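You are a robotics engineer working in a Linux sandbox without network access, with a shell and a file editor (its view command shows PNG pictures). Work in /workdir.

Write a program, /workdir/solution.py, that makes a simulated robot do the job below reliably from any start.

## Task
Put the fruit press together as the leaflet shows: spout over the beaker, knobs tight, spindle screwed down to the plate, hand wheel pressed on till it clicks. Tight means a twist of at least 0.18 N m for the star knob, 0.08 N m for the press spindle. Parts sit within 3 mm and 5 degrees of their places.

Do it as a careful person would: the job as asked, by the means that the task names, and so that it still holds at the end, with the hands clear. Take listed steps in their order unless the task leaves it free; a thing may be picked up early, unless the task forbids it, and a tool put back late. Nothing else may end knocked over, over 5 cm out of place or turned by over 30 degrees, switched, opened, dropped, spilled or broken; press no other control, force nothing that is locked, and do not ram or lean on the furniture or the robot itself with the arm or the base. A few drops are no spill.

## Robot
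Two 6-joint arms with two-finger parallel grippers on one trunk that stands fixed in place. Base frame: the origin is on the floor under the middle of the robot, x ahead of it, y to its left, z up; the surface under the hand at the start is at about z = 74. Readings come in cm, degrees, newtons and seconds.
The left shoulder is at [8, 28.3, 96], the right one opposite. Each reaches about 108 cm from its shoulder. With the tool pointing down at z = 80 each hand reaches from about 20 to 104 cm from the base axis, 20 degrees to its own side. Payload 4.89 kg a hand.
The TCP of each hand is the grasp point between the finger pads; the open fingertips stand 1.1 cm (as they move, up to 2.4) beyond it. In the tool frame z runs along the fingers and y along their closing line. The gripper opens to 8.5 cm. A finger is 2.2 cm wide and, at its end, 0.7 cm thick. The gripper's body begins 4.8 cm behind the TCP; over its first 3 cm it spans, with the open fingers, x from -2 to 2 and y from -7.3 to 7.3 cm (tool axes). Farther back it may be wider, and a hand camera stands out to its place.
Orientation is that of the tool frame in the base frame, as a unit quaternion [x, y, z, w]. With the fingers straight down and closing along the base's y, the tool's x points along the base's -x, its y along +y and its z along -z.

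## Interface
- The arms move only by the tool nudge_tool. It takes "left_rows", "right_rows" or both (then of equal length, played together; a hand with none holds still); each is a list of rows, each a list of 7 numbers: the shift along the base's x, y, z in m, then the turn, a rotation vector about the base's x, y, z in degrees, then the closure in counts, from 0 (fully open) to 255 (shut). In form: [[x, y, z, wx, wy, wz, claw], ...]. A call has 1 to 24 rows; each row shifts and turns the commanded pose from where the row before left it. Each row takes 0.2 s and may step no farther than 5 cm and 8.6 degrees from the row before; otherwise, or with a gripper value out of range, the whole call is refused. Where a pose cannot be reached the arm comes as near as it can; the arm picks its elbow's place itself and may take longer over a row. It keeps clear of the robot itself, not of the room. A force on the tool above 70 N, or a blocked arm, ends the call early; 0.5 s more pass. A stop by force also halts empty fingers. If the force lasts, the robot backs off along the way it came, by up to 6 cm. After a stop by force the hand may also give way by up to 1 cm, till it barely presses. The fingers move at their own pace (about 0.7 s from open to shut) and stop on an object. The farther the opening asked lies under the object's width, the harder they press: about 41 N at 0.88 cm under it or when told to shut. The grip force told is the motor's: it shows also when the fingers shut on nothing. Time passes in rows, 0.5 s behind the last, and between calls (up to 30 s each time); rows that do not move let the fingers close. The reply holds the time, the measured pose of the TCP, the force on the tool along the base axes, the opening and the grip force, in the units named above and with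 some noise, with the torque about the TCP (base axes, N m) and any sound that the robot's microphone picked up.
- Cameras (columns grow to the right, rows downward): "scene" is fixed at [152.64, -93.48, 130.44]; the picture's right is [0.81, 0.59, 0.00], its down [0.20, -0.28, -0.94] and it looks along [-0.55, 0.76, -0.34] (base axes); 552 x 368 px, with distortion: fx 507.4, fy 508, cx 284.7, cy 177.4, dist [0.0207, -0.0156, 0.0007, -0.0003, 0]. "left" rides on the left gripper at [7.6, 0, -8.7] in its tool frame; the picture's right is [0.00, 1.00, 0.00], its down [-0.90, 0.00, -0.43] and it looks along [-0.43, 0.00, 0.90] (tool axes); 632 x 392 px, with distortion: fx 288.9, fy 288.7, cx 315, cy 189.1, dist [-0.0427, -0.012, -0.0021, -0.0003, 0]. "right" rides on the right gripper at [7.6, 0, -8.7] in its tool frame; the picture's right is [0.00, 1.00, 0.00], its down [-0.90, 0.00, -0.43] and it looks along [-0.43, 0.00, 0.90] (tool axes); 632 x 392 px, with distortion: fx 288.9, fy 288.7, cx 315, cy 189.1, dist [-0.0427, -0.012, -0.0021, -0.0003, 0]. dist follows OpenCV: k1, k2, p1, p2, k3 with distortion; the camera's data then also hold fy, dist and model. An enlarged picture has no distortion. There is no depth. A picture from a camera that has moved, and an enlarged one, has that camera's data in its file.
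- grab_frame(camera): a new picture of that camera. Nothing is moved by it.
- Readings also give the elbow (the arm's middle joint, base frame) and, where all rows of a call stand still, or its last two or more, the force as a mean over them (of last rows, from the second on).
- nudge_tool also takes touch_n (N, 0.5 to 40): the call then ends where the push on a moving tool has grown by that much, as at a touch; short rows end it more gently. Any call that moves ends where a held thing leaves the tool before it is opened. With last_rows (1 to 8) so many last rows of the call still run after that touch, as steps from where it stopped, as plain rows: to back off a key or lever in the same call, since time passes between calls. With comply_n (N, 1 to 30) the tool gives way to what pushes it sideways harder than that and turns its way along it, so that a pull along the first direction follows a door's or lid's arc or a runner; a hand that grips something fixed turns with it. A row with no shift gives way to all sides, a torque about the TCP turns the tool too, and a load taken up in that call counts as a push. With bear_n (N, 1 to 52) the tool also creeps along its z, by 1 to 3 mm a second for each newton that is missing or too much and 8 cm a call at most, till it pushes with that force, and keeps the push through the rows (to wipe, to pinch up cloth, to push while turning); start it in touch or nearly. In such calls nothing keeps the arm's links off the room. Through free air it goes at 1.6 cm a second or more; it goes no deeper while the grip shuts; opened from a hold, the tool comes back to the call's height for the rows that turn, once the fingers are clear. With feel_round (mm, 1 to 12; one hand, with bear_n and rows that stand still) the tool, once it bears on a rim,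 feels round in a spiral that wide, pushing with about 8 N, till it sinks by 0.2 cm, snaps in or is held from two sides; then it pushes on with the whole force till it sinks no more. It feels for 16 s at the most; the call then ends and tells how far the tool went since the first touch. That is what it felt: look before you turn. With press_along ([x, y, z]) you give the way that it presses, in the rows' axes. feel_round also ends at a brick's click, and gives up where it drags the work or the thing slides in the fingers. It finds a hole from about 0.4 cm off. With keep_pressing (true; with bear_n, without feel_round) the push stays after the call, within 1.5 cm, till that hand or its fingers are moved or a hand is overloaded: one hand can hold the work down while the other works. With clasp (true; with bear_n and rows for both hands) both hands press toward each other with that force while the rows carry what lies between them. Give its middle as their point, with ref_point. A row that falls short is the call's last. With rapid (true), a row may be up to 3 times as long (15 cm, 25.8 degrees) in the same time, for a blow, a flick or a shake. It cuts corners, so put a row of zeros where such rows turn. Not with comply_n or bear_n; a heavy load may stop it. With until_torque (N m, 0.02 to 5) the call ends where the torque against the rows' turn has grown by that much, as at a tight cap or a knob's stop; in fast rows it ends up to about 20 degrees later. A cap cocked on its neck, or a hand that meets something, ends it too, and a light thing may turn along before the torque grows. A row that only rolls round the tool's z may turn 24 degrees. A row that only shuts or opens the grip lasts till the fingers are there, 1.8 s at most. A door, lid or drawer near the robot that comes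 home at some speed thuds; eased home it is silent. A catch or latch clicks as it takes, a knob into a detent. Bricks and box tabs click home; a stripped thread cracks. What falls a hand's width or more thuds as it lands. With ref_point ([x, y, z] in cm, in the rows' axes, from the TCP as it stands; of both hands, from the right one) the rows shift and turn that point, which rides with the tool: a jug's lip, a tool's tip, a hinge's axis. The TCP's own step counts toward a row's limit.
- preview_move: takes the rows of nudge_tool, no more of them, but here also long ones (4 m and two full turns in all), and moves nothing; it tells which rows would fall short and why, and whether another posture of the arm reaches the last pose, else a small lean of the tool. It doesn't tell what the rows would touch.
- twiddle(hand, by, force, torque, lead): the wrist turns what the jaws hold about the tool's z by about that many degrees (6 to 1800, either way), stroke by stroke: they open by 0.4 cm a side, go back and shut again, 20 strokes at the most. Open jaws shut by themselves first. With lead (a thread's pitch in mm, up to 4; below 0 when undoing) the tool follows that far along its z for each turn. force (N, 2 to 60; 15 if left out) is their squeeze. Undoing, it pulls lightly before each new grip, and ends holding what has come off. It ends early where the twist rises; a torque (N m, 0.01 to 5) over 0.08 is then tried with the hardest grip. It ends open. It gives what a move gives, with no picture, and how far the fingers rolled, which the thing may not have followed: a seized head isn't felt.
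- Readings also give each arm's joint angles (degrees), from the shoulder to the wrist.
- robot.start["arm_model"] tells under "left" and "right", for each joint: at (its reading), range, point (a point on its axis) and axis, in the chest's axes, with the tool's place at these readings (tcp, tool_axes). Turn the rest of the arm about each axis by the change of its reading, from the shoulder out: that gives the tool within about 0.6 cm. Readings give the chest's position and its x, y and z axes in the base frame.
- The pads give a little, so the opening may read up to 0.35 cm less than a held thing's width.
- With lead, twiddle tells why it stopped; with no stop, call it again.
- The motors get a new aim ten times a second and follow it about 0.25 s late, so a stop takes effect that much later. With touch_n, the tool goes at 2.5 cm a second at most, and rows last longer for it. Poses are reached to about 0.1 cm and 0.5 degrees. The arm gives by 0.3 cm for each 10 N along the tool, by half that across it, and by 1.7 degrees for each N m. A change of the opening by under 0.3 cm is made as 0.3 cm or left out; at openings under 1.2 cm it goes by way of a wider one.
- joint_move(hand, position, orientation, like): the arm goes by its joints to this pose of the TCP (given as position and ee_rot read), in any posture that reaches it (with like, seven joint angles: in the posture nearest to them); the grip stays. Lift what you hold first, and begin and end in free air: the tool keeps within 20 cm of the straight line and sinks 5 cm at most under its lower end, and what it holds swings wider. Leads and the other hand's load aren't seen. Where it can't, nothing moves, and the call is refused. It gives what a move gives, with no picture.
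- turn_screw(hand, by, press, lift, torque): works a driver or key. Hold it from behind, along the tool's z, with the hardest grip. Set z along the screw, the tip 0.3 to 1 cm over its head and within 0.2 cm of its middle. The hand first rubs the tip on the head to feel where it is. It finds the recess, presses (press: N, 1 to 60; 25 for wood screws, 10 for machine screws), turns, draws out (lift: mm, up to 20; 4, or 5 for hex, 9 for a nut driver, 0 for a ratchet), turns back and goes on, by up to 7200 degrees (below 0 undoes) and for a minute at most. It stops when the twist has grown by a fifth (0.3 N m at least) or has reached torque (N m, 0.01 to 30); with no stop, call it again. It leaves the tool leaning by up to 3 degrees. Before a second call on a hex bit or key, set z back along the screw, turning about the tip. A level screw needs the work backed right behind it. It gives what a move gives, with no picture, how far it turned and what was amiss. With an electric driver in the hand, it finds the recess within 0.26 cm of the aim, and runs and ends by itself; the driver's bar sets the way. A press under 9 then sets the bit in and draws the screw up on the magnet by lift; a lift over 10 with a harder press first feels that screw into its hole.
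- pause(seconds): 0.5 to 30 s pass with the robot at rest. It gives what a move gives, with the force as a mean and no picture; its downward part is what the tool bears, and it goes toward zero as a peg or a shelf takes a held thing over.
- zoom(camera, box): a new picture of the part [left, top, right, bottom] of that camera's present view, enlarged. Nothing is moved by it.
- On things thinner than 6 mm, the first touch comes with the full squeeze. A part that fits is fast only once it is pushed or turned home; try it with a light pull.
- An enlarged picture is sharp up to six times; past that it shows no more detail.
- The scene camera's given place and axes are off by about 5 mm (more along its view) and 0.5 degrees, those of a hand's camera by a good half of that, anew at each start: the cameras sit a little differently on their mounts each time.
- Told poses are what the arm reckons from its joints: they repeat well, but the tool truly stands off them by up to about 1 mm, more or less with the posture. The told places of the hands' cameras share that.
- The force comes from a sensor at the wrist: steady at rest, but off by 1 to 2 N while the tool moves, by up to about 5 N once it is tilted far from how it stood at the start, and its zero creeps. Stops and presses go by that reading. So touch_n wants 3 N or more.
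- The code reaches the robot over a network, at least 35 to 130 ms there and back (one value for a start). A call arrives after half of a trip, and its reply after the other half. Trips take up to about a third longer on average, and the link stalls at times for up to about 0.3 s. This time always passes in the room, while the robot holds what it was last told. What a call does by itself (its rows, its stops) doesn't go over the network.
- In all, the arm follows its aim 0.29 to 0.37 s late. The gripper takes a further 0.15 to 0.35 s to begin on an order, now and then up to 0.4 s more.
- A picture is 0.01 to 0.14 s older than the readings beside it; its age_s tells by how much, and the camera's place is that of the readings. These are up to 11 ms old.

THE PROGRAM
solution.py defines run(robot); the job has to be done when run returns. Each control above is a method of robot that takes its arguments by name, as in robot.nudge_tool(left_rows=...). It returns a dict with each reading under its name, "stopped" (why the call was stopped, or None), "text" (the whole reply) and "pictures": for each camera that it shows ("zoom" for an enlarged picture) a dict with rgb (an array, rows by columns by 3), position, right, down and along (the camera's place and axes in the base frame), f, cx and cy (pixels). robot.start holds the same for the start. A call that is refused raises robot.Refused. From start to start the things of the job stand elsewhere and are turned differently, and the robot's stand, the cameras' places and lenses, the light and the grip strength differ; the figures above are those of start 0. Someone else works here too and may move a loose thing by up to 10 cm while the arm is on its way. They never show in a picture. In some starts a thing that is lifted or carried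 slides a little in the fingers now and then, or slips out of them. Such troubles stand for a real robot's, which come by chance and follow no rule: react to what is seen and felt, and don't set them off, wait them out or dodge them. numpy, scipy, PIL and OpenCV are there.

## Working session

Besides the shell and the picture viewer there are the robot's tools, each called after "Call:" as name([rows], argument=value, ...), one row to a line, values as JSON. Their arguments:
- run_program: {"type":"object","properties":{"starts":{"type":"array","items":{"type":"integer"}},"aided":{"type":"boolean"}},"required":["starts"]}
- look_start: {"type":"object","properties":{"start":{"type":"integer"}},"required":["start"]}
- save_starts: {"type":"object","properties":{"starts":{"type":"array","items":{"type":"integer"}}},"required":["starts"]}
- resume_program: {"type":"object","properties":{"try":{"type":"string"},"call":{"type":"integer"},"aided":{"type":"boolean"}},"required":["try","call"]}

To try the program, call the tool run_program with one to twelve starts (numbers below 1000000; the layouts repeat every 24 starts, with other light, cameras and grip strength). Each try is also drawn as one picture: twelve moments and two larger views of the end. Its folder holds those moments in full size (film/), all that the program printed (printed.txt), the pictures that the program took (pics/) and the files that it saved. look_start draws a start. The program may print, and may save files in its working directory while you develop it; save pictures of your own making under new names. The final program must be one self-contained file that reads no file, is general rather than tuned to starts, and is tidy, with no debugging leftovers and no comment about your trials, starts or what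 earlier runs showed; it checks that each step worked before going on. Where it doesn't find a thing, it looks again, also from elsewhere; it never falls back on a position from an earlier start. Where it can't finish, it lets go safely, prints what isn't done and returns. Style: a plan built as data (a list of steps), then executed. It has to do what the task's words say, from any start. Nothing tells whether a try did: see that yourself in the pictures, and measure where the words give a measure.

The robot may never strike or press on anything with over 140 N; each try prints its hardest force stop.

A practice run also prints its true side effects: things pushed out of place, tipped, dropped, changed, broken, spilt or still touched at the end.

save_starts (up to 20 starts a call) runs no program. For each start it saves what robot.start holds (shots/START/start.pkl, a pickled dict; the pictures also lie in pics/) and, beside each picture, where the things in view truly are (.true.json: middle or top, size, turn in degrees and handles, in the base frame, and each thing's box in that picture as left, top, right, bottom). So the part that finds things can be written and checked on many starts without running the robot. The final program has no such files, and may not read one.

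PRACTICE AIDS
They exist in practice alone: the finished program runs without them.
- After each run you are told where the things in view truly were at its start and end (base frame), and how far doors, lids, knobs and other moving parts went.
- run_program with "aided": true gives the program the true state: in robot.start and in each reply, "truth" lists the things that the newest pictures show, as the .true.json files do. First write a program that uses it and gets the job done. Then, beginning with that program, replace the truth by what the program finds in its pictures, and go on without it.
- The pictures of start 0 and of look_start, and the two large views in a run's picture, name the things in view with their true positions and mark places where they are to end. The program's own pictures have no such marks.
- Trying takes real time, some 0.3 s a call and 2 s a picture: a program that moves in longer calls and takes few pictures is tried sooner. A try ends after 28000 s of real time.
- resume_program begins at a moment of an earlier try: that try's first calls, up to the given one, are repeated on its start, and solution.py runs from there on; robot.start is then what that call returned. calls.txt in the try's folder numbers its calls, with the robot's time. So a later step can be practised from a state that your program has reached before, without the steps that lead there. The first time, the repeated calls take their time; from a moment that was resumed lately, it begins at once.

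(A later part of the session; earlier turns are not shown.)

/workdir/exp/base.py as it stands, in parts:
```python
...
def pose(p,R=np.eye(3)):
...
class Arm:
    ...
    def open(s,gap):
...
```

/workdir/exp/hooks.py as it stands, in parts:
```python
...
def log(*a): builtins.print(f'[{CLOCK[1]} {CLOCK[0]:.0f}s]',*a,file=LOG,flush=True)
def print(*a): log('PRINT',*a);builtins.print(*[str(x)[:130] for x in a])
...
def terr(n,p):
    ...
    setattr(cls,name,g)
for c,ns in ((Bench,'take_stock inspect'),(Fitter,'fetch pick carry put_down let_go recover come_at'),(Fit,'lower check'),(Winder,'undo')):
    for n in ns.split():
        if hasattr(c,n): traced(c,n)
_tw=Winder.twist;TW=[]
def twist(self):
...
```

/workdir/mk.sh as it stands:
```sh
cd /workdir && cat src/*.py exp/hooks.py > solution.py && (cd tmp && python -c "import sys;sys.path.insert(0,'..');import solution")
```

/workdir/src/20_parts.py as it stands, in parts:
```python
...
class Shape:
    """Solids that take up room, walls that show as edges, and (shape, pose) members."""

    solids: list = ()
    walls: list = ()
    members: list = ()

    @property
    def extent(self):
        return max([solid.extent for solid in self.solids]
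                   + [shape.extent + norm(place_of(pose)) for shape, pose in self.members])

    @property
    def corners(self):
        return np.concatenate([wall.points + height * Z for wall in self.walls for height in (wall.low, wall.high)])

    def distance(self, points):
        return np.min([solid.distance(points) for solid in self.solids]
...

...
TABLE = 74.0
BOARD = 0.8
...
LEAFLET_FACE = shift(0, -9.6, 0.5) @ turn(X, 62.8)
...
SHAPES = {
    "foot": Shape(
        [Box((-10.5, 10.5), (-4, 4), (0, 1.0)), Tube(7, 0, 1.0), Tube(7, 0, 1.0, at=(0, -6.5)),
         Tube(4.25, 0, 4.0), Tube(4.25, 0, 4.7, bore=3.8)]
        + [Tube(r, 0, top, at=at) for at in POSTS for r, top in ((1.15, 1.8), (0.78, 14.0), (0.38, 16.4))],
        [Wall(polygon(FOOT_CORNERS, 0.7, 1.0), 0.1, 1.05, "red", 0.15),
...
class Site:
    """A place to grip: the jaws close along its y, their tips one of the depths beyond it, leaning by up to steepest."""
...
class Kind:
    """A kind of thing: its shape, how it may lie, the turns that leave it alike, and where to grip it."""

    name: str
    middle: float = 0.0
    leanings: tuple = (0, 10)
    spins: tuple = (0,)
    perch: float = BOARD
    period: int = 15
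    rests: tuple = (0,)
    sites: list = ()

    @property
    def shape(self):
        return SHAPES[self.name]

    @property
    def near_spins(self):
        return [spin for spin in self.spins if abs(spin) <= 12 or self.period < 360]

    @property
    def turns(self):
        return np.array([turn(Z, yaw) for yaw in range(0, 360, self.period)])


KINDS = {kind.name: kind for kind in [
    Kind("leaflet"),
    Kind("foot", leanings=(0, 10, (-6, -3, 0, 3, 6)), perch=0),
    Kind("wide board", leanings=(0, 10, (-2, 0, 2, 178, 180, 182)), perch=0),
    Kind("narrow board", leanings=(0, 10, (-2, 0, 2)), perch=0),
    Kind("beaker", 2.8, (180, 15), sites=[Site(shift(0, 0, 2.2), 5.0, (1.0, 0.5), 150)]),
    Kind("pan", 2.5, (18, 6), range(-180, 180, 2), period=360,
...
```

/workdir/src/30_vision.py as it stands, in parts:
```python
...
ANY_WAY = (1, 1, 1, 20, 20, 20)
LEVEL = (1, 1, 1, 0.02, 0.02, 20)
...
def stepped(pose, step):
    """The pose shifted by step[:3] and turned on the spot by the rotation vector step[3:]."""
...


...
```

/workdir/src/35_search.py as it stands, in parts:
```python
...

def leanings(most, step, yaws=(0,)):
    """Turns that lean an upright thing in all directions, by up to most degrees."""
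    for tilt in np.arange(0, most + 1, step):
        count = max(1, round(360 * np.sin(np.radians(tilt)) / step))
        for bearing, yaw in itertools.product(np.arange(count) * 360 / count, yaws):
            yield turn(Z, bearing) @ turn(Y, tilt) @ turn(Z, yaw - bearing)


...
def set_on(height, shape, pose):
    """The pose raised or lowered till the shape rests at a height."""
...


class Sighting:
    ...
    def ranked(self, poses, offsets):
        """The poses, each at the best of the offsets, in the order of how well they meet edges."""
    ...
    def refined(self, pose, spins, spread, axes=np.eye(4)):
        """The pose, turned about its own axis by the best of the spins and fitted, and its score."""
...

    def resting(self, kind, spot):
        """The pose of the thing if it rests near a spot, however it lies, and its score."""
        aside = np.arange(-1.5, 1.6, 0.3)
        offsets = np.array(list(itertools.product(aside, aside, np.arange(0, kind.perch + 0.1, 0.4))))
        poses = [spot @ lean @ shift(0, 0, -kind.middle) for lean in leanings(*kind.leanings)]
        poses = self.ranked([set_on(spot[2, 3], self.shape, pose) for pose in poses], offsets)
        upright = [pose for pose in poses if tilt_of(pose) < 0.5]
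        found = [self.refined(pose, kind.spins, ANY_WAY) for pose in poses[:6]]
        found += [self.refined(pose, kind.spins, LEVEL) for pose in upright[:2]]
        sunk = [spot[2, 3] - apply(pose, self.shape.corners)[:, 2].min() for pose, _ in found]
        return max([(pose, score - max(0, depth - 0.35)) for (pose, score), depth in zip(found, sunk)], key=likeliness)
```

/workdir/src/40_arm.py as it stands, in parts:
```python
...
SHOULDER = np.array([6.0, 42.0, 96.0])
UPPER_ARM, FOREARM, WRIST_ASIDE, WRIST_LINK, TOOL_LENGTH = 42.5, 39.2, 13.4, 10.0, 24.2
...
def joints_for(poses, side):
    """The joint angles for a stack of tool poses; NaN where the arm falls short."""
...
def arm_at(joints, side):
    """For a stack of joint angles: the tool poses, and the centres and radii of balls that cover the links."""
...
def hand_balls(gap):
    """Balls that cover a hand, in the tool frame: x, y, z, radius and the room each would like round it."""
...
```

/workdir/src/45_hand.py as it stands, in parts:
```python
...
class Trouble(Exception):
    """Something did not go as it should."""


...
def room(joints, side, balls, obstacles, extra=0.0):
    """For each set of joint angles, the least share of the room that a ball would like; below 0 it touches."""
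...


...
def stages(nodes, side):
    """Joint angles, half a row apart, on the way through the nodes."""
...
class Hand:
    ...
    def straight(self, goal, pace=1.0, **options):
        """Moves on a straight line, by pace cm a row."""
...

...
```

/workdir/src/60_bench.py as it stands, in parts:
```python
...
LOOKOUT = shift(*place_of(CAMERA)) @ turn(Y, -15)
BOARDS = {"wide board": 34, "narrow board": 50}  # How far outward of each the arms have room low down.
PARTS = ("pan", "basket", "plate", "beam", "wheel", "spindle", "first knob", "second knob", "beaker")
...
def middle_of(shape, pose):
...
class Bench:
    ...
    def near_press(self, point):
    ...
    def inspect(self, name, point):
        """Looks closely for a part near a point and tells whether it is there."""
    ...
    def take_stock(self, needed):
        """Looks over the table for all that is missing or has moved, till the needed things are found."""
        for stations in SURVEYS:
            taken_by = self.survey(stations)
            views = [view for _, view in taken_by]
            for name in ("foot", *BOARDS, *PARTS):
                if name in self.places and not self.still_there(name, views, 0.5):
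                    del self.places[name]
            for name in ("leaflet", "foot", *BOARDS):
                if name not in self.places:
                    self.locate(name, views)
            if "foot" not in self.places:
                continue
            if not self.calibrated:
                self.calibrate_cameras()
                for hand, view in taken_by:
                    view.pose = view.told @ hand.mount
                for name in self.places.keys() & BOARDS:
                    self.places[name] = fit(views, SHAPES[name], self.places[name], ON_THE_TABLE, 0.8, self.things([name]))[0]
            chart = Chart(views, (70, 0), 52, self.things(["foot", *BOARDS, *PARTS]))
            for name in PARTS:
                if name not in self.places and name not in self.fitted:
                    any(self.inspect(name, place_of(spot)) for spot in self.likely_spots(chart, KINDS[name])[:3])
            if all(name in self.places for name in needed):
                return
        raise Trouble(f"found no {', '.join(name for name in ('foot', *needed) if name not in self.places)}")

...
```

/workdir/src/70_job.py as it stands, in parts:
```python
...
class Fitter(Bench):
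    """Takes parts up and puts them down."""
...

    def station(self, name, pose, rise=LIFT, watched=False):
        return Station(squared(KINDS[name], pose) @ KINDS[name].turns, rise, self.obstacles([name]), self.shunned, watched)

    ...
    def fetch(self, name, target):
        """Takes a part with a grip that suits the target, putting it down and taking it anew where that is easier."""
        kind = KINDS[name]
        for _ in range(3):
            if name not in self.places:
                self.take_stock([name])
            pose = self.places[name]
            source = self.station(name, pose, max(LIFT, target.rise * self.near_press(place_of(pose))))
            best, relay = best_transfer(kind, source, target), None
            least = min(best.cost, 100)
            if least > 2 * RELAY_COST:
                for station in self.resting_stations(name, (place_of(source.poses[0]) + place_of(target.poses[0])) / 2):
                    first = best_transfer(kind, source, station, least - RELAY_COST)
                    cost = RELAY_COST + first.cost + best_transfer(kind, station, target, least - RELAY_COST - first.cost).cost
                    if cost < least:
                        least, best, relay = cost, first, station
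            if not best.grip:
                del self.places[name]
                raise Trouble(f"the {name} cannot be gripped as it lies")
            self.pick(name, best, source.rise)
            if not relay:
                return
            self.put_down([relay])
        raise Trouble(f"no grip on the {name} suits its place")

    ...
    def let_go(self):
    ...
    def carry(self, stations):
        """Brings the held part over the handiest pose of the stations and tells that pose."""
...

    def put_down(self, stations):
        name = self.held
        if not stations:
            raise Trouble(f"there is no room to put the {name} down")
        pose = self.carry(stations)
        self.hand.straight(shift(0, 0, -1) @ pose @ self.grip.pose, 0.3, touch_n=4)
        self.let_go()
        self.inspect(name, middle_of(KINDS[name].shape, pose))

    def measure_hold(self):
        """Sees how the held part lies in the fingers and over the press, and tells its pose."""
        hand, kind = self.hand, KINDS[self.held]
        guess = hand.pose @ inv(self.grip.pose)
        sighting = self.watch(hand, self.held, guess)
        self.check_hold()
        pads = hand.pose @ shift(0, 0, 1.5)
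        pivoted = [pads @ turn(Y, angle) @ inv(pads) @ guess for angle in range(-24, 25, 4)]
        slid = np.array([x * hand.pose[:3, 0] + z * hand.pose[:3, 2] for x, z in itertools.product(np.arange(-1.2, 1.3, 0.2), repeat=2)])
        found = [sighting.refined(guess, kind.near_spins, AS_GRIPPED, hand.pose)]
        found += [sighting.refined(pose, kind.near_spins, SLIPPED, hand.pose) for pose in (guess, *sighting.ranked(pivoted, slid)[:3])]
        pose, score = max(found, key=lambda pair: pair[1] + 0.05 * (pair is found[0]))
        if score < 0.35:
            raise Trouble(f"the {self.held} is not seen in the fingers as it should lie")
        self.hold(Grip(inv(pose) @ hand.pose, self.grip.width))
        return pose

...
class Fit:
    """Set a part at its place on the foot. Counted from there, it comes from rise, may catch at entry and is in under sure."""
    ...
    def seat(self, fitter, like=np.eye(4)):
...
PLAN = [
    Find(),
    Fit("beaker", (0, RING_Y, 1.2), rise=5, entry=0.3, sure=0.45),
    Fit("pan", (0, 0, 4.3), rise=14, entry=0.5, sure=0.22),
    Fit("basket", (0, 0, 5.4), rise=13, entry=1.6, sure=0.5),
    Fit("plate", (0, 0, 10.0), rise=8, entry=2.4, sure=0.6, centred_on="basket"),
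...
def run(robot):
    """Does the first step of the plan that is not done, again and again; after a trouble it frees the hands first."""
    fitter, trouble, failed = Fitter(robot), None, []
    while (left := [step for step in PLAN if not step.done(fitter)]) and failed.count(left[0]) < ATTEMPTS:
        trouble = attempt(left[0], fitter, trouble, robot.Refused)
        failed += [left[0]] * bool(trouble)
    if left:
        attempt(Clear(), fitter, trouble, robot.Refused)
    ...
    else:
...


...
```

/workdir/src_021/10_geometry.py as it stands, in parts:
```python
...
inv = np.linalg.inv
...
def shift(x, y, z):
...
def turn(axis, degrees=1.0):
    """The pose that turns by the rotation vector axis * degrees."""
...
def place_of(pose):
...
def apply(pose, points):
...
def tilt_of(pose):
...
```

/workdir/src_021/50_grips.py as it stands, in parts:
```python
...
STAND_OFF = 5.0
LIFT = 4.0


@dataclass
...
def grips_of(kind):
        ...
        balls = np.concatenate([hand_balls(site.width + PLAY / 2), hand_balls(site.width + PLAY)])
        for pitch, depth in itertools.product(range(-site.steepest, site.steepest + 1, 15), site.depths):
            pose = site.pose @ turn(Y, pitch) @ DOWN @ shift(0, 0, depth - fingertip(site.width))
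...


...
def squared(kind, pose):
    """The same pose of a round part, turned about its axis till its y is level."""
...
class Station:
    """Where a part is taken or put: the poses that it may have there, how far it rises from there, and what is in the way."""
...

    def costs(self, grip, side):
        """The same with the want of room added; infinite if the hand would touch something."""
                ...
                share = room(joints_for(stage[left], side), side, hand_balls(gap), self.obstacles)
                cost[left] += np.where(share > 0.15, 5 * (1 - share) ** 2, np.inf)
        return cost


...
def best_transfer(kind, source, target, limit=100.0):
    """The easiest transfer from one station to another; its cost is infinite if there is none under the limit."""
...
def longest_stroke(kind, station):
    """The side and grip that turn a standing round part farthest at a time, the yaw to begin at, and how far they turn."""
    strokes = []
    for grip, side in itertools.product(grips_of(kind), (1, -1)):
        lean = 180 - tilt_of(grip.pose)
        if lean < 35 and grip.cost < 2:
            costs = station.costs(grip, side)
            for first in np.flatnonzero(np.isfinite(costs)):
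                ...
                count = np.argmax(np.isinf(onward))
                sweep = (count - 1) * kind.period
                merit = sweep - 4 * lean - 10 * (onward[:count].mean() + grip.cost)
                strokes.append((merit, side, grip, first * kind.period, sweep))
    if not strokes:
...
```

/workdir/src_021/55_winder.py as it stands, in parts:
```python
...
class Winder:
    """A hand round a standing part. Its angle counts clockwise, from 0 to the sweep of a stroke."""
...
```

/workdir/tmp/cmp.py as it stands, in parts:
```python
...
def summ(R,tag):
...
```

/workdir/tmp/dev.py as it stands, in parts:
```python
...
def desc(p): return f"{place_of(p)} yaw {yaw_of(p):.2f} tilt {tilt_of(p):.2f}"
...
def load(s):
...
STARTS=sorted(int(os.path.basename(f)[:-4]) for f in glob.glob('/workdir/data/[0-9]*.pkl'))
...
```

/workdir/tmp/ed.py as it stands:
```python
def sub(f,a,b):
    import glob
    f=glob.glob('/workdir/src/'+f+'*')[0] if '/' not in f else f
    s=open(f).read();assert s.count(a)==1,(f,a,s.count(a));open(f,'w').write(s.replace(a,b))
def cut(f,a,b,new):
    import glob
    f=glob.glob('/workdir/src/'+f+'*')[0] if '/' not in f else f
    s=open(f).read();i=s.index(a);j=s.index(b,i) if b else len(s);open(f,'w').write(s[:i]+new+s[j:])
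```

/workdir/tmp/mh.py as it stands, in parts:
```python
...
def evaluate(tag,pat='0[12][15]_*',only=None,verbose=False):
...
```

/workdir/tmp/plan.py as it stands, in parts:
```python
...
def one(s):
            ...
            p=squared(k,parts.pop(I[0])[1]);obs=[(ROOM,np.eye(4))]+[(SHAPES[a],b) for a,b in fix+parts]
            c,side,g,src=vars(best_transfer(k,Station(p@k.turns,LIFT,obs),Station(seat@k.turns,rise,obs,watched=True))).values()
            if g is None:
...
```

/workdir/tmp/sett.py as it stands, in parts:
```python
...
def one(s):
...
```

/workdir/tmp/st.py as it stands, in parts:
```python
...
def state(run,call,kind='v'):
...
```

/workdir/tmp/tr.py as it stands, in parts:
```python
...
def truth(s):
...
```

```bash
cd /workdir/tmp; sed -n 76,86p ../runs/021_start20/log.txt | cut -c1-200;  grep -n -B1 -A6 "pick beaker" ../runs/021_start17/log.txt | cut -c1-200; cat ../runs/021_start17/printed.txt | tail -12 | cut -c1-400; ls ../runs/021_start17 | grep -v "^[ov]0\|state"; sed -n 120,126p ../runs/021_start20/calls.txt | cut -c1-300; python - <<'E'
from st import *
for run in '021_start20','021_start17':
  for c in (100,135,400):
    t=state(run,c).truth['leaflet'][0];print(run,c,{k:v for k,v in t.items() if k!='box'})
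E
```

```text
[118 222s] ===== fit the beaker real 449 cpu 94
[118 222s] fetch beaker 
[118 222s] pick beaker cost 18.7 side 1 pitch 45 w 5.0 gc 2.5
[120 228s]   . l 24  [102.58  30.54  89.08] g 6.42 0 F [-0.1  0.7 -0.6] M [-0.1  -0.04 -0.06] q 56.1 -17.2
[121 229s]   . l 4  [102.57  30.5   80.9 ] g 6.42 0 F [0.1 0.8 0.2] M [-0.1   0.03 -0.08] q 55.9 -16.9
[122 229s]   fit beaker 1 sc 0.70 moved [-0.02  0.06 -0.01] [0.15 0.22 0.02] ERR [0.03 0.12 0.01] truetilt 0
[123 232s]   . l 6 {'touch_n': 4} [105.98  29.35  77.58] g 6.42 0 F [-0.7  1.  -0.1] M [-0.12 -0.06 -0.05] q 42.9 -16.4 the left upper arm leant on something, up to 18 N
[124 234s]   . l 1  [106.02  29.3   77.58] g 5.02 40 F [-0.3  2.2  3.3] M [-0.21 -0.02 -0.1 ] q 42.8 -16.7 the left upper arm leant on something, up to 19 N
[125 236s]   . l 4  [106.04  29.3   81.37] g 5.02 40 F [-0.2  0.9 -1. ] M [-0.1  -0.09 -0.08] q 43.9 -16.7
[125 236s] carry 
[127 240s]   . l 16  [89.82  1.95 83.51] g 5.02 39 F [-0.5  1.7  1.4] M [-0.01 -0.04  0.03] q 42.4 -81.2
77-[118 219s] fetch beaker 
78:[118 219s] pick beaker cost 9.4 side 1 pitch 30 w 5.0 gc 0.0
79-[120 225s]   . l 24  [102.11  33.99  81.57] g 6.43 0 F [1.  1.2 0.6] M [-0.14  0.15 -0.09] q 47.4 -24.0
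80-[121 226s]   . l 1  [102.11  33.98  81.54] g 6.43 0 F [0.8 1.3 0.2] M [-0.16  0.11 -0.1 ] q 47.4 -24.0
81-[122 226s]   fit beaker 1 sc 0.05 moved [ 0.01  0.04 -0.  ] [ 0. -0.  0.] ERR [-1.31 -6.29  0.02] truetilt 0
82-[122 226s] PRINT fit the beaker: the beaker is not where it was seen
83-[123 227s] ===== fit the beaker real 463 cpu 86
84-[123 227s] recover 
--
110-[152 269s]   settle beaker sc 0.87 [106.38  39.31  74.18] y0.1 t0.0 ERR [0.08 0.01 0.18] truetilt 0
111:[152 269s] pick beaker cost 21.6 side 1 pitch 45 w 5.0 gc 2.5
112-[154 280s]   . l 24  [102.54  37.89  87.33] g 6.43 0 F [1.1 1.8 0.3] M [-0.18  0.14 -0.16] q 53.0 105.0
113-[155 283s]   . l 11  [101.91  40.54  81.05] g 6.43 0 F [ 2.2  1.7 -0.1] M [-0.17  0.19 -0.22] q 59.5 160.3
114-[156 283s]   fit beaker 1 sc 0.81 moved [-0.07 -0.01  0.  ] [-0.01 -0.04  0.  ] ERR [0.01 0.   0.19] truetilt 0
115-[157 286s]   . l 5 {'touch_n': 4} [105.24  39.55  77.52] g 6.43 0 F [1.7 2.6 0.7] M [-0.24  0.22 -0.3 ] q 48.0 161.2
116-[158 288s]   . l 1  [105.22  39.52  77.52] g 4.96 41 F [2.4 2.2 0. ] M [-0.21  0.23 -0.27] q 48.1 161.2
117-[159 289s]   . l 4  [105.23  39.56  81.54] g 4.96 41 F [ 1.4  2.3 -0.3] M [-0.23  0.1  -0.26] q 49.2 161.2
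fit the beaker: the beaker is not where it was seen
fit the pan: the pan sits 0.15 cm and 110 degrees off its place
fit the pan: the pan sits 0.28 cm and 62 degrees off its place
fit the first knob: the first knob sits 0.34 cm and 3 degrees off its place
fit the first knob: the first knob does not go in
fit the first knob: the first knob is not seen at its place
fit the first knob: the first knob is not seen at its place
fit the first knob: the first knob left the fingers
fit the first knob: the first knob is not seen at its place
Not done: fit the first knob; screw the first knob tight; fit the second knob; screw the second knob tight; fit the spindle; screw the spind
calls.txt
film
film.png
log.txt
pics
printed.txt
solution.py
120 227.6 s nudge_tool
121 229.1 s nudge_tool
122 229.2 s zoom
123 232.0 s nudge_tool
124 234.2 s nudge_tool
125 235.8 s nudge_tool
126 236.1 s preview_move
021_start20 100 {'name': 'fruit press leaflet', 'centre': [54.0, 2.5, 87.3], 'size': [42.0, 19.3, 26.5], 'yaw': 93.0, 'tilt': 0, 'foot_top_z': [74.0, 100.5]}
021_start20 135 {'name': 'fruit press leaflet', 'centre': [54.4, 1.7, 87.3], 'size': [42.0, 19.3, 26.5], 'yaw': 93.0, 'tilt': 0, 'foot_top_z': [74.0, 100.5]}
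021_start20 400 {'name': 'fruit press leaflet', 'centre': [54.4, 1.7, 87.3], 'size': [42.0, 19.3, 26.5], 'yaw': 93.0, 'tilt': 0, 'foot_top_z': [74.0, 100.5]}
021_start17 100 {'name': 'fruit press leaflet', 'centre': [55.3, 19.0, 87.3], 'size': [42.0, 19.3, 26.5], 'yaw': 88.0, 'tilt': 0, 'foot_top_z': [74.0, 100.5]}
021_start17 135 {'name': 'fruit press leaflet', 'centre': [55.3, 19.0, 87.3], 'size': [42.0, 19.3, 26.5], 'yaw': 88.0, 'tilt': 0, 'foot_top_z': [74.0, 100.5]}
021_start17 400 {'name': 'fruit press leaflet', 'centre': [55.4, 19.0, 87.3], 'size': [42.0, 19.3, 26.5], 'yaw': 87.0, 'tilt': 0, 'foot_top_z': [74.0, 100.5]}
```

```bash
cd /workdir/tmp; python - <<'E'
from st import *
for run,c in ('021_start20',122),('021_start17',156):
    F=state(run,c);h=F.hands[1];t=state(run,100).truth['leaflet'][0];L=shift(*t['centre'][:2],74)@turn(Z,t['yaw'])
    for d in 3,4,5:
        J=joints_for((h.pose@shift(0,0,d))[None],1);sw,lift=np.radians(J[0,:2])
        U=shift(*SHOULDER)@turn(Z,-J[0,0])@turn(Y,J[0,1])@shift(0,-WRIST_ASIDE,UPPER_ARM)  # z along upper arm, origin elbow on tube axis
        top=apply(L@LEAFLET_FACE,np.c_[np.linspace(-21,21,85),np.full(85,29.3),np.zeros(85)])
        q=apply(inv(U),top);rad=np.where(q[:,2]>0,np.hypot(q[:,0],q[:,2]),abs(q[:,0]))
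        P,C,r=arm_at(J,1);m=(SHAPES['leaflet'].distance(apply(inv(F.places['leaflet']),C[0]))-r).min()
        print(run,d,'model %.2f'%m,top[0,2].round(1),[(round(-q[i,1],1),round(rad[i],1),round(q[i,2],1)) for i in range(84,0,-3) if -8<-q[i,1]<8])
E
```

```text
021_start20 3 model 1.65 100.6 []
021_start20 4 model 0.47 100.6 []
021_start20 5 model -0.71 100.6 []
021_start17 3 model 2.42 100.6 [(np.float64(-2.6), np.float64(11.2), np.float64(1.4)), (np.float64(-1.1), np.float64(11.0), np.float64(1.0)), (np.float64(0.3), np.float64(10.9), np.float64(0.7)), (np.float64(1.8), np.float64(10.8), np.float64(0.4)), (np.float64(3.2), np.float64(10.6), np.float64(0.1)), (np.float64(4.7), np.float64(10.5), np.float64(-0.3)), (np.float64(6.2), np.float64(10.4), np.float64(-0.6)), (np.float64(7.6), np.float64(10.3), np.float64(-0.9))]
021_start17 4 model 1.19 100.6 [(np.float64(-2.8), np.float64(10.0), np.float64(1.7)), (np.float64(-1.3), np.float64(9.8), np.float64(1.4)), (np.float64(0.1), np.float64(9.7), np.float64(1.1)), (np.float64(1.6), np.float64(9.5), np.float64(0.7)), (np.float64(3.1), np.float64(9.4), np.float64(0.4)), (np.float64(4.5), np.float64(9.3), np.float64(0.1)), (np.float64(6.0), np.float64(9.2), np.float64(-0.2)), (np.float64(7.5), np.float64(9.1), np.float64(-0.5))]
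021_start17 5 model -0.07 100.6 [(np.float64(-3.0), np.float64(8.7), np.float64(2.0)), (np.float64(-1.5), np.float64(8.6), np.float64(1.7)), (np.float64(-0.0), np.float64(8.4), np.float64(1.4)), (np.float64(1.4), np.float64(8.3), np.float64(1.1)), (np.float64(2.9), np.float64(8.2), np.float64(0.7)), (np.float64(4.4), np.float64(8.1), np.float64(0.4)), (np.float64(5.8), np.float64(7.9), np.float64(0.1)), (np.float64(7.3), np.float64(7.9), np.float64(-0.2))]
```

```bash
cd /workdir/tmp; python - <<'E'
from st import *
for d in sorted(glob.glob('../runs/0[12][15]_*')):
    last=None
    for f in sorted(glob.glob(d+'/v*.pkl')):
        t=pickle.load(open(f,'rb'))['truth'].get('leaflet')
        if t:
            k=(t[0]['centre'],t[0]['yaw'])
            if last and k!=last[1]: print(d,last,f[-8:-4],k)
            last=(f[-8:-4],k)
for run,c in ('021_start20',122),:
    F=state(run,c);h=F.hands[1];t=state(run,100).truth['leaflet'][0];L=shift(*t['centre'][:2],74)@turn(Z,t['yaw'])
    for d in 3,4,5:
        J=joints_for((h.pose@shift(0,0,d))[None],1)
        U=shift(*SHOULDER)@turn(Z,-J[0,0])@turn(Y,J[0,1])@shift(0,-WRIST_ASIDE,UPPER_ARM)
        top=apply(L@LEAFLET_FACE,np.array([[21,29.3,0],[21,25,0]]))
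        print(J.round(1),top.round(1).tolist(),apply(inv(U),top).round(1).tolist())
E
python - <<'E'
import cv2,glob,numpy as np
fs=sorted(glob.glob('/workdir/runs/021_start20/film/*'));print(fs)
E
```

```text
../runs/021_start17 ('0156', ([55.3, 19.0, 87.3], 88.0)) 0163 ([55.4, 19.0, 87.3], 87.0)
../runs/021_start20 ('0122', ([54.0, 2.5, 87.3], 93.0)) 0129 ([54.4, 1.7, 87.3], 93.0)
[[ -4.7  72.1  48.5 163.3  73.7 -16.5]] [[49.1, 23.3, 100.6], [51.1, 23.4, 96.7]] [[8.4, -8.8, -1.7], [12.6, -8.8, -1.0]]
[[ -4.5  73.9  45.9 162.4  73.8 -16.3]] [[49.1, 23.3, 100.6], [51.1, 23.4, 96.7]] [[7.2, -8.6, -1.4], [11.4, -8.7, -0.5]]
[[ -4.3  75.7  43.  161.4  73.9 -16.2]] [[49.1, 23.3, 100.6], [51.1, 23.4, 96.7]] [[5.8, -8.5, -1.1], [10.0, -8.6, -0.1]]
['/workdir/runs/021_start20/film/00_0s.png', '/workdir/runs/021_start20/film/01_17s.png', '/workdir/runs/021_start20/film/02_62s.png', '/workdir/runs/021_start20/film/03_82s.png', '/workdir/runs/021_start20/film/04_100s.png', '/workdir/runs/021_start20/film/05_126s.png', '/workdir/runs/021_start20/film/06_155s.png', '/workdir/runs/021_start20/film/07_183s.png', '/workdir/runs/021_start20/film/08_215s.png', '/workdir/runs/021_start20/film/09_254s.png', '/workdir/runs/021_start20/film/10_304s.png', '/workdir/runs/021_start20/film/11_339s.png']
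```

```bash
cd /workdir/tmp; python - <<'E'
from ed import *
sub('50','''        for pitch, depth in itertools.product(range(-site.steepest, site.steepest + 1, 15), site.depths):''','''        for pitch, depth in itertools.product(PITCHES[np.abs(PITCHES) <= site.steepest], site.depths):''')
sub('50','''LIFT = 4.0
''','''LIFT = 4.0
PITCHES = np.r_[-150:151:15, -38, 38]
''')
sub('20','''sites=[Site(shift(0, 0, 2.2), 5.0, (1.0, 0.5), 150)]),''','''sites=[Site(shift(0, 0, 2.2), 5.0, (1.0, 0.5), 150), Site(shift(0, 0, 2.0), 5.0, (0, -0.35), 45, 6)]),''')
sub('60','"wide board": 34,','"wide board": 35,')
E
cat > far2.py <<'E'
from st import *
for run,name,i in (('021_start20','beaker',1),('021_start10','second knob',8),('021_start20','first knob',6),('021_start10','beaker',1),('021_start17','beaker',1)):
    F=state(run,135,'state');kind=KINDS[name];p=F.places[name];out=[]
    for y in (0,4,8,12):
        src=F.station(name,p@turn(Z,y));t=best_transfer(kind,src,src);tg=F.station(name,PLAN[i].seat(F),PLAN[i].rise,True);u=best_transfer(kind,src,tg)
        out.append('%.0f/%.0f'%(t.cost/2,u.cost)+(' p%.0f c%.1f'%(180-tilt_of(t.grip.pose),t.grip.cost) if t.grip else ''))
    print(run,name,out)
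    F.pick=lambda n,t,r:print('   pick %.1f'%t.cost,t.side,round(180-tilt_of(t.grip.pose)))
    def pd(st,F=F,name=name): F.places[name]=st[0].poses[0];print('   put',desc(F.places[name]))
    F.put_down=pd;t0=time.time()
    try: F.fetch(name,tg)
    except Trouble as e: print(e)
    print('   t',time.time()-t0)
E
python far2.py
```

```text
021_start20 beaker ['inf/inf', '16/26 p45 c7.8', '15/25 p45 c7.8', 'inf/inf']
the beaker cannot be gripped as it lies
   t 1.677933692932129
021_start10 second knob ['inf/inf', 'inf/inf', 'inf/inf', 'inf/inf']
the second knob cannot be gripped as it lies
   t 4.017359018325806
021_start20 first knob ['3/inf p105 c1.5', '3/inf p105 c1.5', '3/inf p105 c1.5', '3/inf p105 c1.5']
   pick 4.8 1 105
   put [88.459 33.884 76.544] yaw -3.43 tilt 90.00
   pick 8.8 1 45
   t 7.059906959533691
021_start10 beaker ['3/14 p30 c0.0', '2/15 p30 c0.0', '2/15 p30 c0.0', '2/15 p30 c0.0']
   pick 14.3 1 38
   t 0.28313612937927246
021_start17 beaker ['7/11 p30 c7.8', '7/12 p30 c7.8', '7/12 p30 c7.8', '7/12 p30 c7.8']
   pick 11.5 1 30
   t 0.19903349876403809
```

```bash
cd /workdir/tmp; cat > far3.py <<'E'
from st import *
LN=sum([[n]*c for n,c in [('upper',6),('elbow',4),('fore',14),('cuff',6),('wlink',5),('wrist',4)]],[])
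for run,name in (('021_start20','beaker'),('021_start10','second knob')):
    F=state(run,135,'state');kind=KINDS[name];p=F.places[name];kind.period=3
    st=F.station(name,p);names=['room']+[n for n in F.places if n!=name]
    for g in grips_of(kind):
        if not 29<180-tilt_of(g.pose)<61: continue
        S=[]
        for T,gap in st.stages(g):
            J=joints_for(T,1);ok=np.isfinite(J[:,0]);s=np.full(len(T),-9.)
            if ok.any(): s[ok]=room(J[ok],1,hand_balls(gap),st.obstacles)
            S.append(s)
        S=np.array(S);i=S.min(0).argmax()
        print(name,g.pose[:3,2].round(2),'c%.1f'%g.cost,S[:,i].round(2),(S.min(0)>.15).sum(),(S.min(0)>0).sum())
E
python far3.py
```

```text
beaker [ 0.87  0.   -0.5 ] c0.0 [-1.87 -1.87 -1.21 -1.63 -0.7 ] 0 0
beaker [ 0.87  0.   -0.5 ] c2.5 [-1.71 -1.71 -1.17 -1.72 -0.79] 0 0
beaker [ 0.71  0.   -0.71] c0.0 [-0.2  -0.2   0.54  0.14  0.4 ] 0 0
beaker [ 0.71  0.   -0.71] c2.5 [-0.02 -0.02  0.47  0.08  0.62] 0 0
beaker [ 0.5   0.   -0.87] c0.0 [-1.06 -1.06 -0.64  0.55 -0.98] 0 0
beaker [ 0.5   0.   -0.87] c2.5 [-0.93 -0.93 -0.53  0.62 -0.87] 0 0
beaker [-0.5   0.   -0.87] c0.0 [-1.06 -1.06 -0.64  0.55 -0.98] 0 0
beaker [-0.5   0.   -0.87] c2.5 [-0.93 -0.93 -0.53  0.62 -0.87] 0 0
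beaker [-0.71  0.   -0.71] c0.0 [-0.14 -0.14  0.25 -0.18  0.39] 0 0
beaker [-0.71  0.   -0.71] c2.5 [-0.02 -0.02  0.47  0.08  0.62] 0 0
beaker [-0.87  0.   -0.5 ] c0.0 [-0.27 -0.27 -0.02 -0.47  0.2 ] 0 0
beaker [-0.87  0.   -0.5 ] c2.5 [-0.38 -0.38  0.08 -0.12  0.27] 0 0
beaker [ 0.62  0.   -0.79] c0.0 [-0.33 -0.33  0.1  -0.35 -0.16] 0 0
beaker [ 0.62  0.   -0.79] c2.5 [-0.29 -0.29  0.25 -0.18  0.08] 0 0
beaker [-0.62  0.   -0.79] c0.0 [-0.33 -0.33  0.1  -0.35 -0.16] 0 0
beaker [-0.62  0.   -0.79] c2.5 [-0.29 -0.29  0.25 -0.18  0.08] 0 0
beaker [ 0.71  0.   -0.71] c6.0 [0.09 0.09 0.71 0.35 0.82] 0 3
beaker [ 0.71  0.   -0.71] c7.8 [0.23 0.23 0.67 0.31 0.92] 2 5
beaker [ 0.5   0.   -0.87] c6.0 [-0.89 -0.89 -0.38  0.79 -0.73] 0 0
beaker [ 0.5   0.   -0.87] c7.8 [-0.78 -0.78 -0.34  0.57 -0.69] 0 0
beaker [-0.5   0.   -0.87] c6.0 [-0.89 -0.89 -0.38  0.79 -0.73] 0 0
beaker [-0.5   0.   -0.87] c7.8 [-0.78 -0.78 -0.34  0.57 -0.69] 0 0
beaker [-0.71  0.   -0.71] c6.0 [0.09 0.09 0.71 0.35 0.82] 0 3
beaker [-0.71  0.   -0.71] c7.8 [0.23 0.23 0.67 0.31 0.92] 2 5
beaker [ 0.62  0.   -0.79] c6.0 [-0.18 -0.18  0.66  0.58  0.47] 0 0
beaker [ 0.62  0.   -0.79] c7.8 [-0.03 -0.03  0.84  0.84  0.68] 0 0
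beaker [-0.62  0.   -0.79] c6.0 [-0.18 -0.18  0.66  0.58  0.47] 0 0
beaker [-0.62  0.   -0.79] c7.8 [-0.03 -0.03  0.84  0.84  0.68] 0 0
second knob [ 0.87  0.   -0.5 ] c0.0 [-2.23 -2.23 -1.56 -2.07 -1.24] 0 0
second knob [ 0.87  0.   -0.5 ] c1.5 [-2.13 -2.13 -1.55 -2.13 -1.17] 0 0
second knob [ 0.87  0.   -0.5 ] c3.0 [-2.03 -2.03 -1.36 -1.8  -0.89] 0 0
second knob [ 0.71  0.   -0.71] c0.0 [-0.3  -0.3   0.33  1.    0.18] 0 0
second knob [ 0.71  0.   -0.71] c1.5 [-0.16 -0.16  0.43  1.    0.27] 0 0
second knob [ 0.71  0.   -0.71] c3.0 [-0.02 -0.02  0.54  1.    0.38] 0 0
second knob [ 0.5   0.   -0.87] c0.0 [-9. -9. -9. -9. -9.] 0 0
second knob [ 0.5   0.   -0.87] c1.5 [-9. -9. -9. -9. -9.] 0 0
second knob [ 0.5   0.   -0.87] c3.0 [-9. -9. -9. -9. -9.] 0 0
second knob [-0.5   0.   -0.87] c0.0 [-9. -9. -9. -9. -9.] 0 0
second knob [-0.5   0.   -0.87] c1.5 [-9. -9. -9. -9. -9.] 0 0
second knob [-0.5   0.   -0.87] c3.0 [-9. -9. -9. -9. -9.] 0 0
second knob [-0.71  0.   -0.71] c0.0 [0.13 0.13 0.27 0.44 0.12] 0 6
second knob [-0.71  0.   -0.71] c1.5 [0.08 0.08 0.36 0.41 0.19] 0 5
second knob [-0.71  0.   -0.71] c3.0 [0.07 0.07 0.45 0.38 0.27] 0 6
second knob [-0.87  0.   -0.5 ] c0.0 [-0.9  -0.9  -0.13 -0.44  0.19] 0 0
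second knob [-0.87  0.   -0.5 ] c1.5 [-0.81 -0.81 -0.05 -0.48  0.21] 0 0
second knob [-0.87  0.   -0.5 ] c3.0 [-0.67 -0.67 -0.15 -0.07  0.19] 0 0
second knob [ 0.62  0.   -0.79] c0.0 [-9. -9. -9. -9. -9.] 0 0
second knob [ 0.62  0.   -0.79] c1.5 [-0.12 -0.12  0.29  1.    0.09] 0 0
second knob [ 0.62  0.   -0.79] c3.0 [0.11 0.11 0.41 1.   0.19] 0 5
second knob [-0.62  0.   -0.79] c0.0 [-9. -9. -9. -9. -9.] 0 0
second knob [-0.62  0.   -0.79] c1.5 [-0.13 -0.13  0.25  1.    0.06] 0 0
second knob [-0.62  0.   -0.79] c3.0 [0.05 0.05 0.27 1.   0.05] 0 3
```

```bash
cd /workdir/tmp; python - <<'E'
from ed import *
sub('20','''    period: int = 15
''','''    period: int = 1
''')
sub('20','''    @property
    def turns(self):
        return np.array([turn(Z, yaw) for yaw in range(0, 360, self.period)])''','''    def turns(self, step):
        return np.array([turn(Z, yaw) for yaw in range(0, 360, max(step, self.period))])''')
sub('50','''    def costs(self, grip, side):''','''    def costs(self, grip, side, least_room=0.02):''')
sub('50','np.where(share > 0.15, 5 * (1 - share) ** 2, np.inf)','np.where(share > least_room, 5 * (1 - share) ** 2 + 30 * np.exp(-np.abs(share) / 0.08), np.inf)')
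sub('50','''    strokes = []
''','''    strokes, step = [], 360 // len(station.poses)
''')
sub('50','costs = station.costs(grip, side)','costs = station.costs(grip, side, least_room=0.2)')
sub('50','(count - 1) * kind.period','(count - 1) * step')
sub('50','first * kind.period','first * step')
sub('70','''    def station(self, name, pose, rise=LIFT, watched=False):
        return Station(squared(KINDS[name], pose) @ KINDS[name].turns, rise''','''    def station(self, name, pose, rise=LIFT, watched=False, step=15):
        return Station(squared(KINDS[name], pose) @ KINDS[name].turns(step), rise''')
sub('70','self.near_press(place_of(pose))))','self.near_press(place_of(pose))), step=5)')
E
sed -i 's/F.station(name,p@turn(Z,y))/F.station(name,p@turn(Z,y),step=5)/' far2.py; sed -i 's/Station(p@k.turns,/Station(p@k.turns(5),/g; s/k.turns,/k.turns(15),/g' plan.py; python far2.py
cat > v3.py <<'E'
import sett,mh,dev,cmp
from dev import *
from multiprocessing import Pool
RS={}
def robust_step(errors, strength, width, count, prior=None):
    def linearise(function):
        base = function(np.zeros(count))
        return np.stack([function(1e-3 * e) - base for e in np.eye(count)], 1) / 1e-3, base
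    slopes, base = linearise(errors)
    weight = np.sqrt(strength) / (1 + (base / max(width,RS['m'])) ** 2)**RS['p'] / .12
    slopes, base = slopes * weight[:, None], base * weight
    if prior:
        more_slopes, more = linearise(prior)
        slopes, base = np.r_[slopes, more_slopes], np.r_[base, more]
    return -np.linalg.solve(slopes.T @ slopes + 1e-3 * np.eye(count), slopes.T @ base)
dev.robust_step=robust_step
sett.only=['beaker','knob','spindle','pan']
for o in [dict(p=1,m=.07)]:
    RS.update(o);cmp.summ(sum(Pool(2).map(sett.one,STARTS),[]),str(o));mh.evaluate(str(o),only=['knob','beaker','beam','plate'])
E
time python v3.py
```

```text
021_start20 beaker ['20/31 p45 c7.8', '20/31 p45 c7.8', '21/31 p45 c7.8', '22/32 p45 c7.8']
   pick 30.5 1 45
   t 2.3491790294647217
021_start10 second knob ['36/40 p38 c3.0', '39/44 p38 c3.0', '44/49 p38 c3.0', '43/48 p38 c3.0']
   pick 40.3 1 38
   t 5.482266664505005
021_start20 first knob ['2/inf p105 c1.5', '2/inf p105 c1.5', '2/inf p105 c1.5', '2/inf p105 c1.5']
   pick 4.3 1 105
   put [88.459 33.884 76.544] yaw -3.43 tilt 90.00
   pick 8.8 1 45
   t 9.47344422340393
021_start10 beaker ['2/14 p30 c0.0', '2/14 p30 c0.0', '2/14 p30 c0.0', '2/15 p30 c0.0']
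   pick 14.5 1 38
   t 0.43334245681762695
021_start17 beaker ['7/12 p30 c7.8', '7/12 p30 c7.8', '7/12 p30 c7.8', '7/12 p30 c7.8']
   pick 11.7 1 30
   t 0.25521111488342285
{'p': 1, 'm': 0.07}
    beaker err 0.17/0.24 tilt 0.5/1.3 sc 0.81/0.63
      knob err 0.15/0.25 tilt 0.8/3.4 sc 0.84/0.67
       pan err 0.25/0.65 tilt 1.8/6.6 sc 0.74/0.54
   spindle err 0.17/0.28 tilt 1.4/3.8 sc 0.68/0.56
{'p': 1, 'm': 0.07}
  beaker   12 nan 0 lat 0.10/0.19 z 0.10/0.26 mz 0.02 tilt 0.50/1.17 yaw 0.00/0.00
  plate    9 nan 0 lat 0.10/0.15 z 0.04/0.06 mz -0.02 tilt 1.00/1.75 yaw 0.00/0.00
  beam     9 nan 0 lat 0.14/0.33 z 0.06/0.13 mz 0.04 tilt 1.92/4.92 yaw 0.30/0.71
  knob     26 nan 0 lat 0.11/0.20 z 0.23/0.84 mz -0.02 tilt 1.66/5.13 yaw 0.00/0.00
real	4m16.599s
user	7m21.497s
sys	0m2.453s
```

```bash
cd /workdir/tmp; cat > v4.py <<'E'
import sett,dev
from dev import *
RS={}
def robust_step(errors, strength, width, count, prior=None):
    def linearise(function):
        base = function(np.zeros(count))
        return np.stack([function(1e-3 * e) - base for e in np.eye(count)], 1) / 1e-3, base
    slopes, base = linearise(errors)
    weight = np.sqrt(strength) / (1 + (base / width) ** 2)**RS['p'] / RS['s'](width)
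    slopes, base = slopes * weight[:, None], base * weight
    if prior:
        more_slopes, more = linearise(prior)
        slopes, base = np.r_[slopes, more_slopes], np.r_[base, more]
    return -np.linalg.solve(slopes.T @ slopes + 1e-3 * np.eye(count), slopes.T @ base)
dev.robust_step=robust_step
_f=dev.fit
def fit(v,s,g,*a):
    r=_f(v,s,g,*a);print('%.0f>%.1f:%.2f'%(tilt_of(g),tilt_of(r[0]),r[1]),end=' ');return r
dev.fit=fit
for s,n in (22,'pan'),(4,'spindle'),(14,'spindle'),(17,'knob'),(2,'beaker'):
  for o in [dict(p=1,s=lambda w:3*w),dict(p=.5,s=lambda w:.12)]:
    RS.update(o);sett.only=[n];r=sett.one(s);print('\n ',s,n,o['p'],[(x['truth']['tilt'],x['err'].round(2)) for x in r])
E
time python v4.py
```

```text
0>3.0:0.48 6>5.5:0.47 6>6.5:0.54 12>11.0:0.46 6>7.2:0.51 6>5.1:0.43 0>0.0:0.47 
  22 pan 1 [(0, array([-0.14,  0.1 , -0.62]))]
0>3.7:0.50 6>6.1:0.50 6>6.2:0.52 12>10.4:0.45 6>7.3:0.49 6>7.4:0.49 0>0.0:0.47 
  22 pan 0.5 [(0, array([-0.14,  0.08, -0.57]))]
81>80.1:0.70 72>74.9:0.56 90>87.8:0.58 81>82.4:0.49 99>101.0:0.54 90>87.4:0.46 0>0.0:0.31 
  4 spindle 1 [(81, array([-0.03,  0.08,  0.01]))]
81>79.9:0.55 72>76.4:0.56 90>88.2:0.59 81>82.5:0.50 99>100.8:0.54 90>87.9:0.44 0>0.0:0.31 
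  4 spindle 0.5 [(81, array([-0.06,  0.23,  0.56]))]
81>81.9:0.59 72>76.2:0.51 81>80.5:0.51 90>85.6:0.58 90>88.9:0.45 72>74.6:0.54 0>0.0:0.29 
  14 spindle 1 [(81, array([-0.13,  0.16, -0.03]))]
81>81.8:0.59 72>78.2:0.54 81>77.0:0.52 90>84.7:0.62 90>84.3:0.54 72>74.9:0.54 0>0.0:0.28 
  14 spindle 0.5 [(81, array([-0.18,  0.17,  0.12]))]
0>0.2:0.93 18>0.3:0.93 18>0.8:0.93 18>0.5:0.93 36>35.4:0.54 18>0.6:0.92 0>0.0:0.93 0>0.0:0.93 0>3.2:0.77 18>3.3:0.72 18>7.0:0.74 18>1.6:0.74 18>4.0:0.74 18>4.2:0.74 0>0.0:0.72 0>0.0:0.72 
  17 knob 1 [(0, array([0.16, 0.01, 0.01])), (0, array([0.15, 0.06, 0.14]))]
0>0.2:0.93 18>0.2:0.93 18>0.6:0.92 18>0.4:0.93 36>25.0:0.55 18>0.5:0.93 0>0.0:0.93 0>0.0:0.93 0>3.5:0.77 18>1.8:0.73 18>4.9:0.76 18>2.3:0.76 18>3.4:0.75 18>3.8:0.76 0>0.0:0.72 0>0.0:0.72 
  17 knob 0.5 [(0, array([0.16, 0.01, 0.01])), (0, array([0.16, 0.05, 0.13]))]
15>18.0:0.54 0>5.8:0.53 15>19.9:0.62 30>23.5:0.59 15>12.0:0.48 30>25.1:0.62 0>0.0:0.51 
  2 beaker 1 [(20, array([0.13, 0.  , 0.06]))]
15>20.1:0.58 0>7.7:0.47 15>20.4:0.59 30>21.2:0.60 15>10.7:0.46 30>23.9:0.62 0>0.0:0.52 
  2 beaker 0.5 [(20, array([0.07, 0.01, 0.09]))]
real	1m1.950s
user	1m0.626s
sys	0m0.709s
```

```bash
cd /workdir/tmp; python - <<'E'
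from ed import *
cut('35','        aside = np.arange(-1.5','        sunk = [','''        aside = np.arange(-1.5, 1.6, 0.3)
        levels = np.array([list(itertools.product(aside, aside, [height])) for height in np.arange(0, kind.perch + 0.1, BOARD / 2)])
        poses = [set_on(spot[2, 3], self.shape, spot @ lean @ shift(0, 0, -kind.middle)) for lean in leanings(*kind.leanings)]
        upright = [pose for pose in poses if tilt_of(pose) < 0.5]
        found = [self.refined(pose, kind.spins, ANY_WAY) for pose in self.ranked(poses, np.concatenate(levels))[:6]]
        found += [self.refined(self.ranked(upright, offsets)[0], kind.spins, LEVEL) for offsets in levels[::2]]
        best = max(found, key=likeliness)[0]
        found += [self.refined(stepped(best, hop), [0], ANY_WAY) for hop in HOPS]
''')
sub('35','''def leanings(''','''HOPS = np.r_[np.diag([0.3, 0.3, 0.4, 5, 5, 0])[:5], -np.diag([0.3, 0.3, 0.4, 5, 5, 0])[:5]]


def leanings(''')
E
cat > v5.py <<'E'
import sett,cmp
from dev import *
from multiprocessing import Pool
sett.only=['beaker','knob','spindle','pan']
cmp.summ(sum(Pool(2).map(sett.one,STARTS),[]),'')
E
time python v5.py
```

```text
    beaker err 0.17/0.25 tilt 0.4/0.9 sc 0.81/0.70
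      knob err 0.15/0.25 tilt 0.8/3.5 sc 0.85/0.67
       pan err 0.18/0.29 tilt 0.3/0.6 sc 0.76/0.64
   spindle err 0.18/0.41 tilt 1.4/4.4 sc 0.68/0.57
real	3m59.926s
user	6m54.866s
sys	0m1.382s
```

```bash
cd /workdir/tmp; python - <<'E'
from ed import *
cut('70','    def put_down(','    def measure_hold','''    def put_down(self, stations):
        """Puts the held part down at one of the stations or, with no way to any, right under the hand."""
        name = self.held
        if stations:
            with suppress(NoWay):
                self.carry(stations)
        pose = set_on(TABLE - 1, KINDS[name].shape, self.hand.pose @ inv(self.grip.pose))
        self.hand.straight(pose @ self.grip.pose, 0.3, touch_n=4)
        point = middle_of(KINDS[name].shape, self.hand.pose @ inv(self.grip.pose))
        self.let_go()
        self.inspect(name, point)

''')
sub('45','''    """Something did not go as it should."""
''','''    """Something did not go as it should. It uses up so many of a step's attempts."""

    attempts = 1


class Missing(Trouble):
    """A thorough search was in vain."""

    attempts = 3
''')
sub('60','raise Trouble(f"found no','raise Missing(f"found no')
sub('70','failed += [left[0]] * bool(trouble)','failed += [left[0]] * (trouble.attempts if trouble else 0)')
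sub('../exp/hooks.py',"(Fit,'lower check')","(Fit,'lower check'),(Bench,'look_round')")
sub('../exp/hooks.py',"_tw=Winder.twist","""_dab=Fit.dab
def dab(self,f,home):
    h=_dab(self,f,home);log('dab %.2f'%h,place_of(f.hand.pose)-place_of(home));return h
Fit.dab=dab
_mh=Fitter.measure_hold
def mh(self):
    p=_mh(self);n=KINDS[self.held].name;log('hold',n,'t%.1f'%tilt_of(p),terr(n,p),'foot',terr('foot',self.places['foot']));return p
Fitter.measure_hold=mh
_tw=Winder.twist""")
E
sh ../mk.sh
```

```text
(no output)
```

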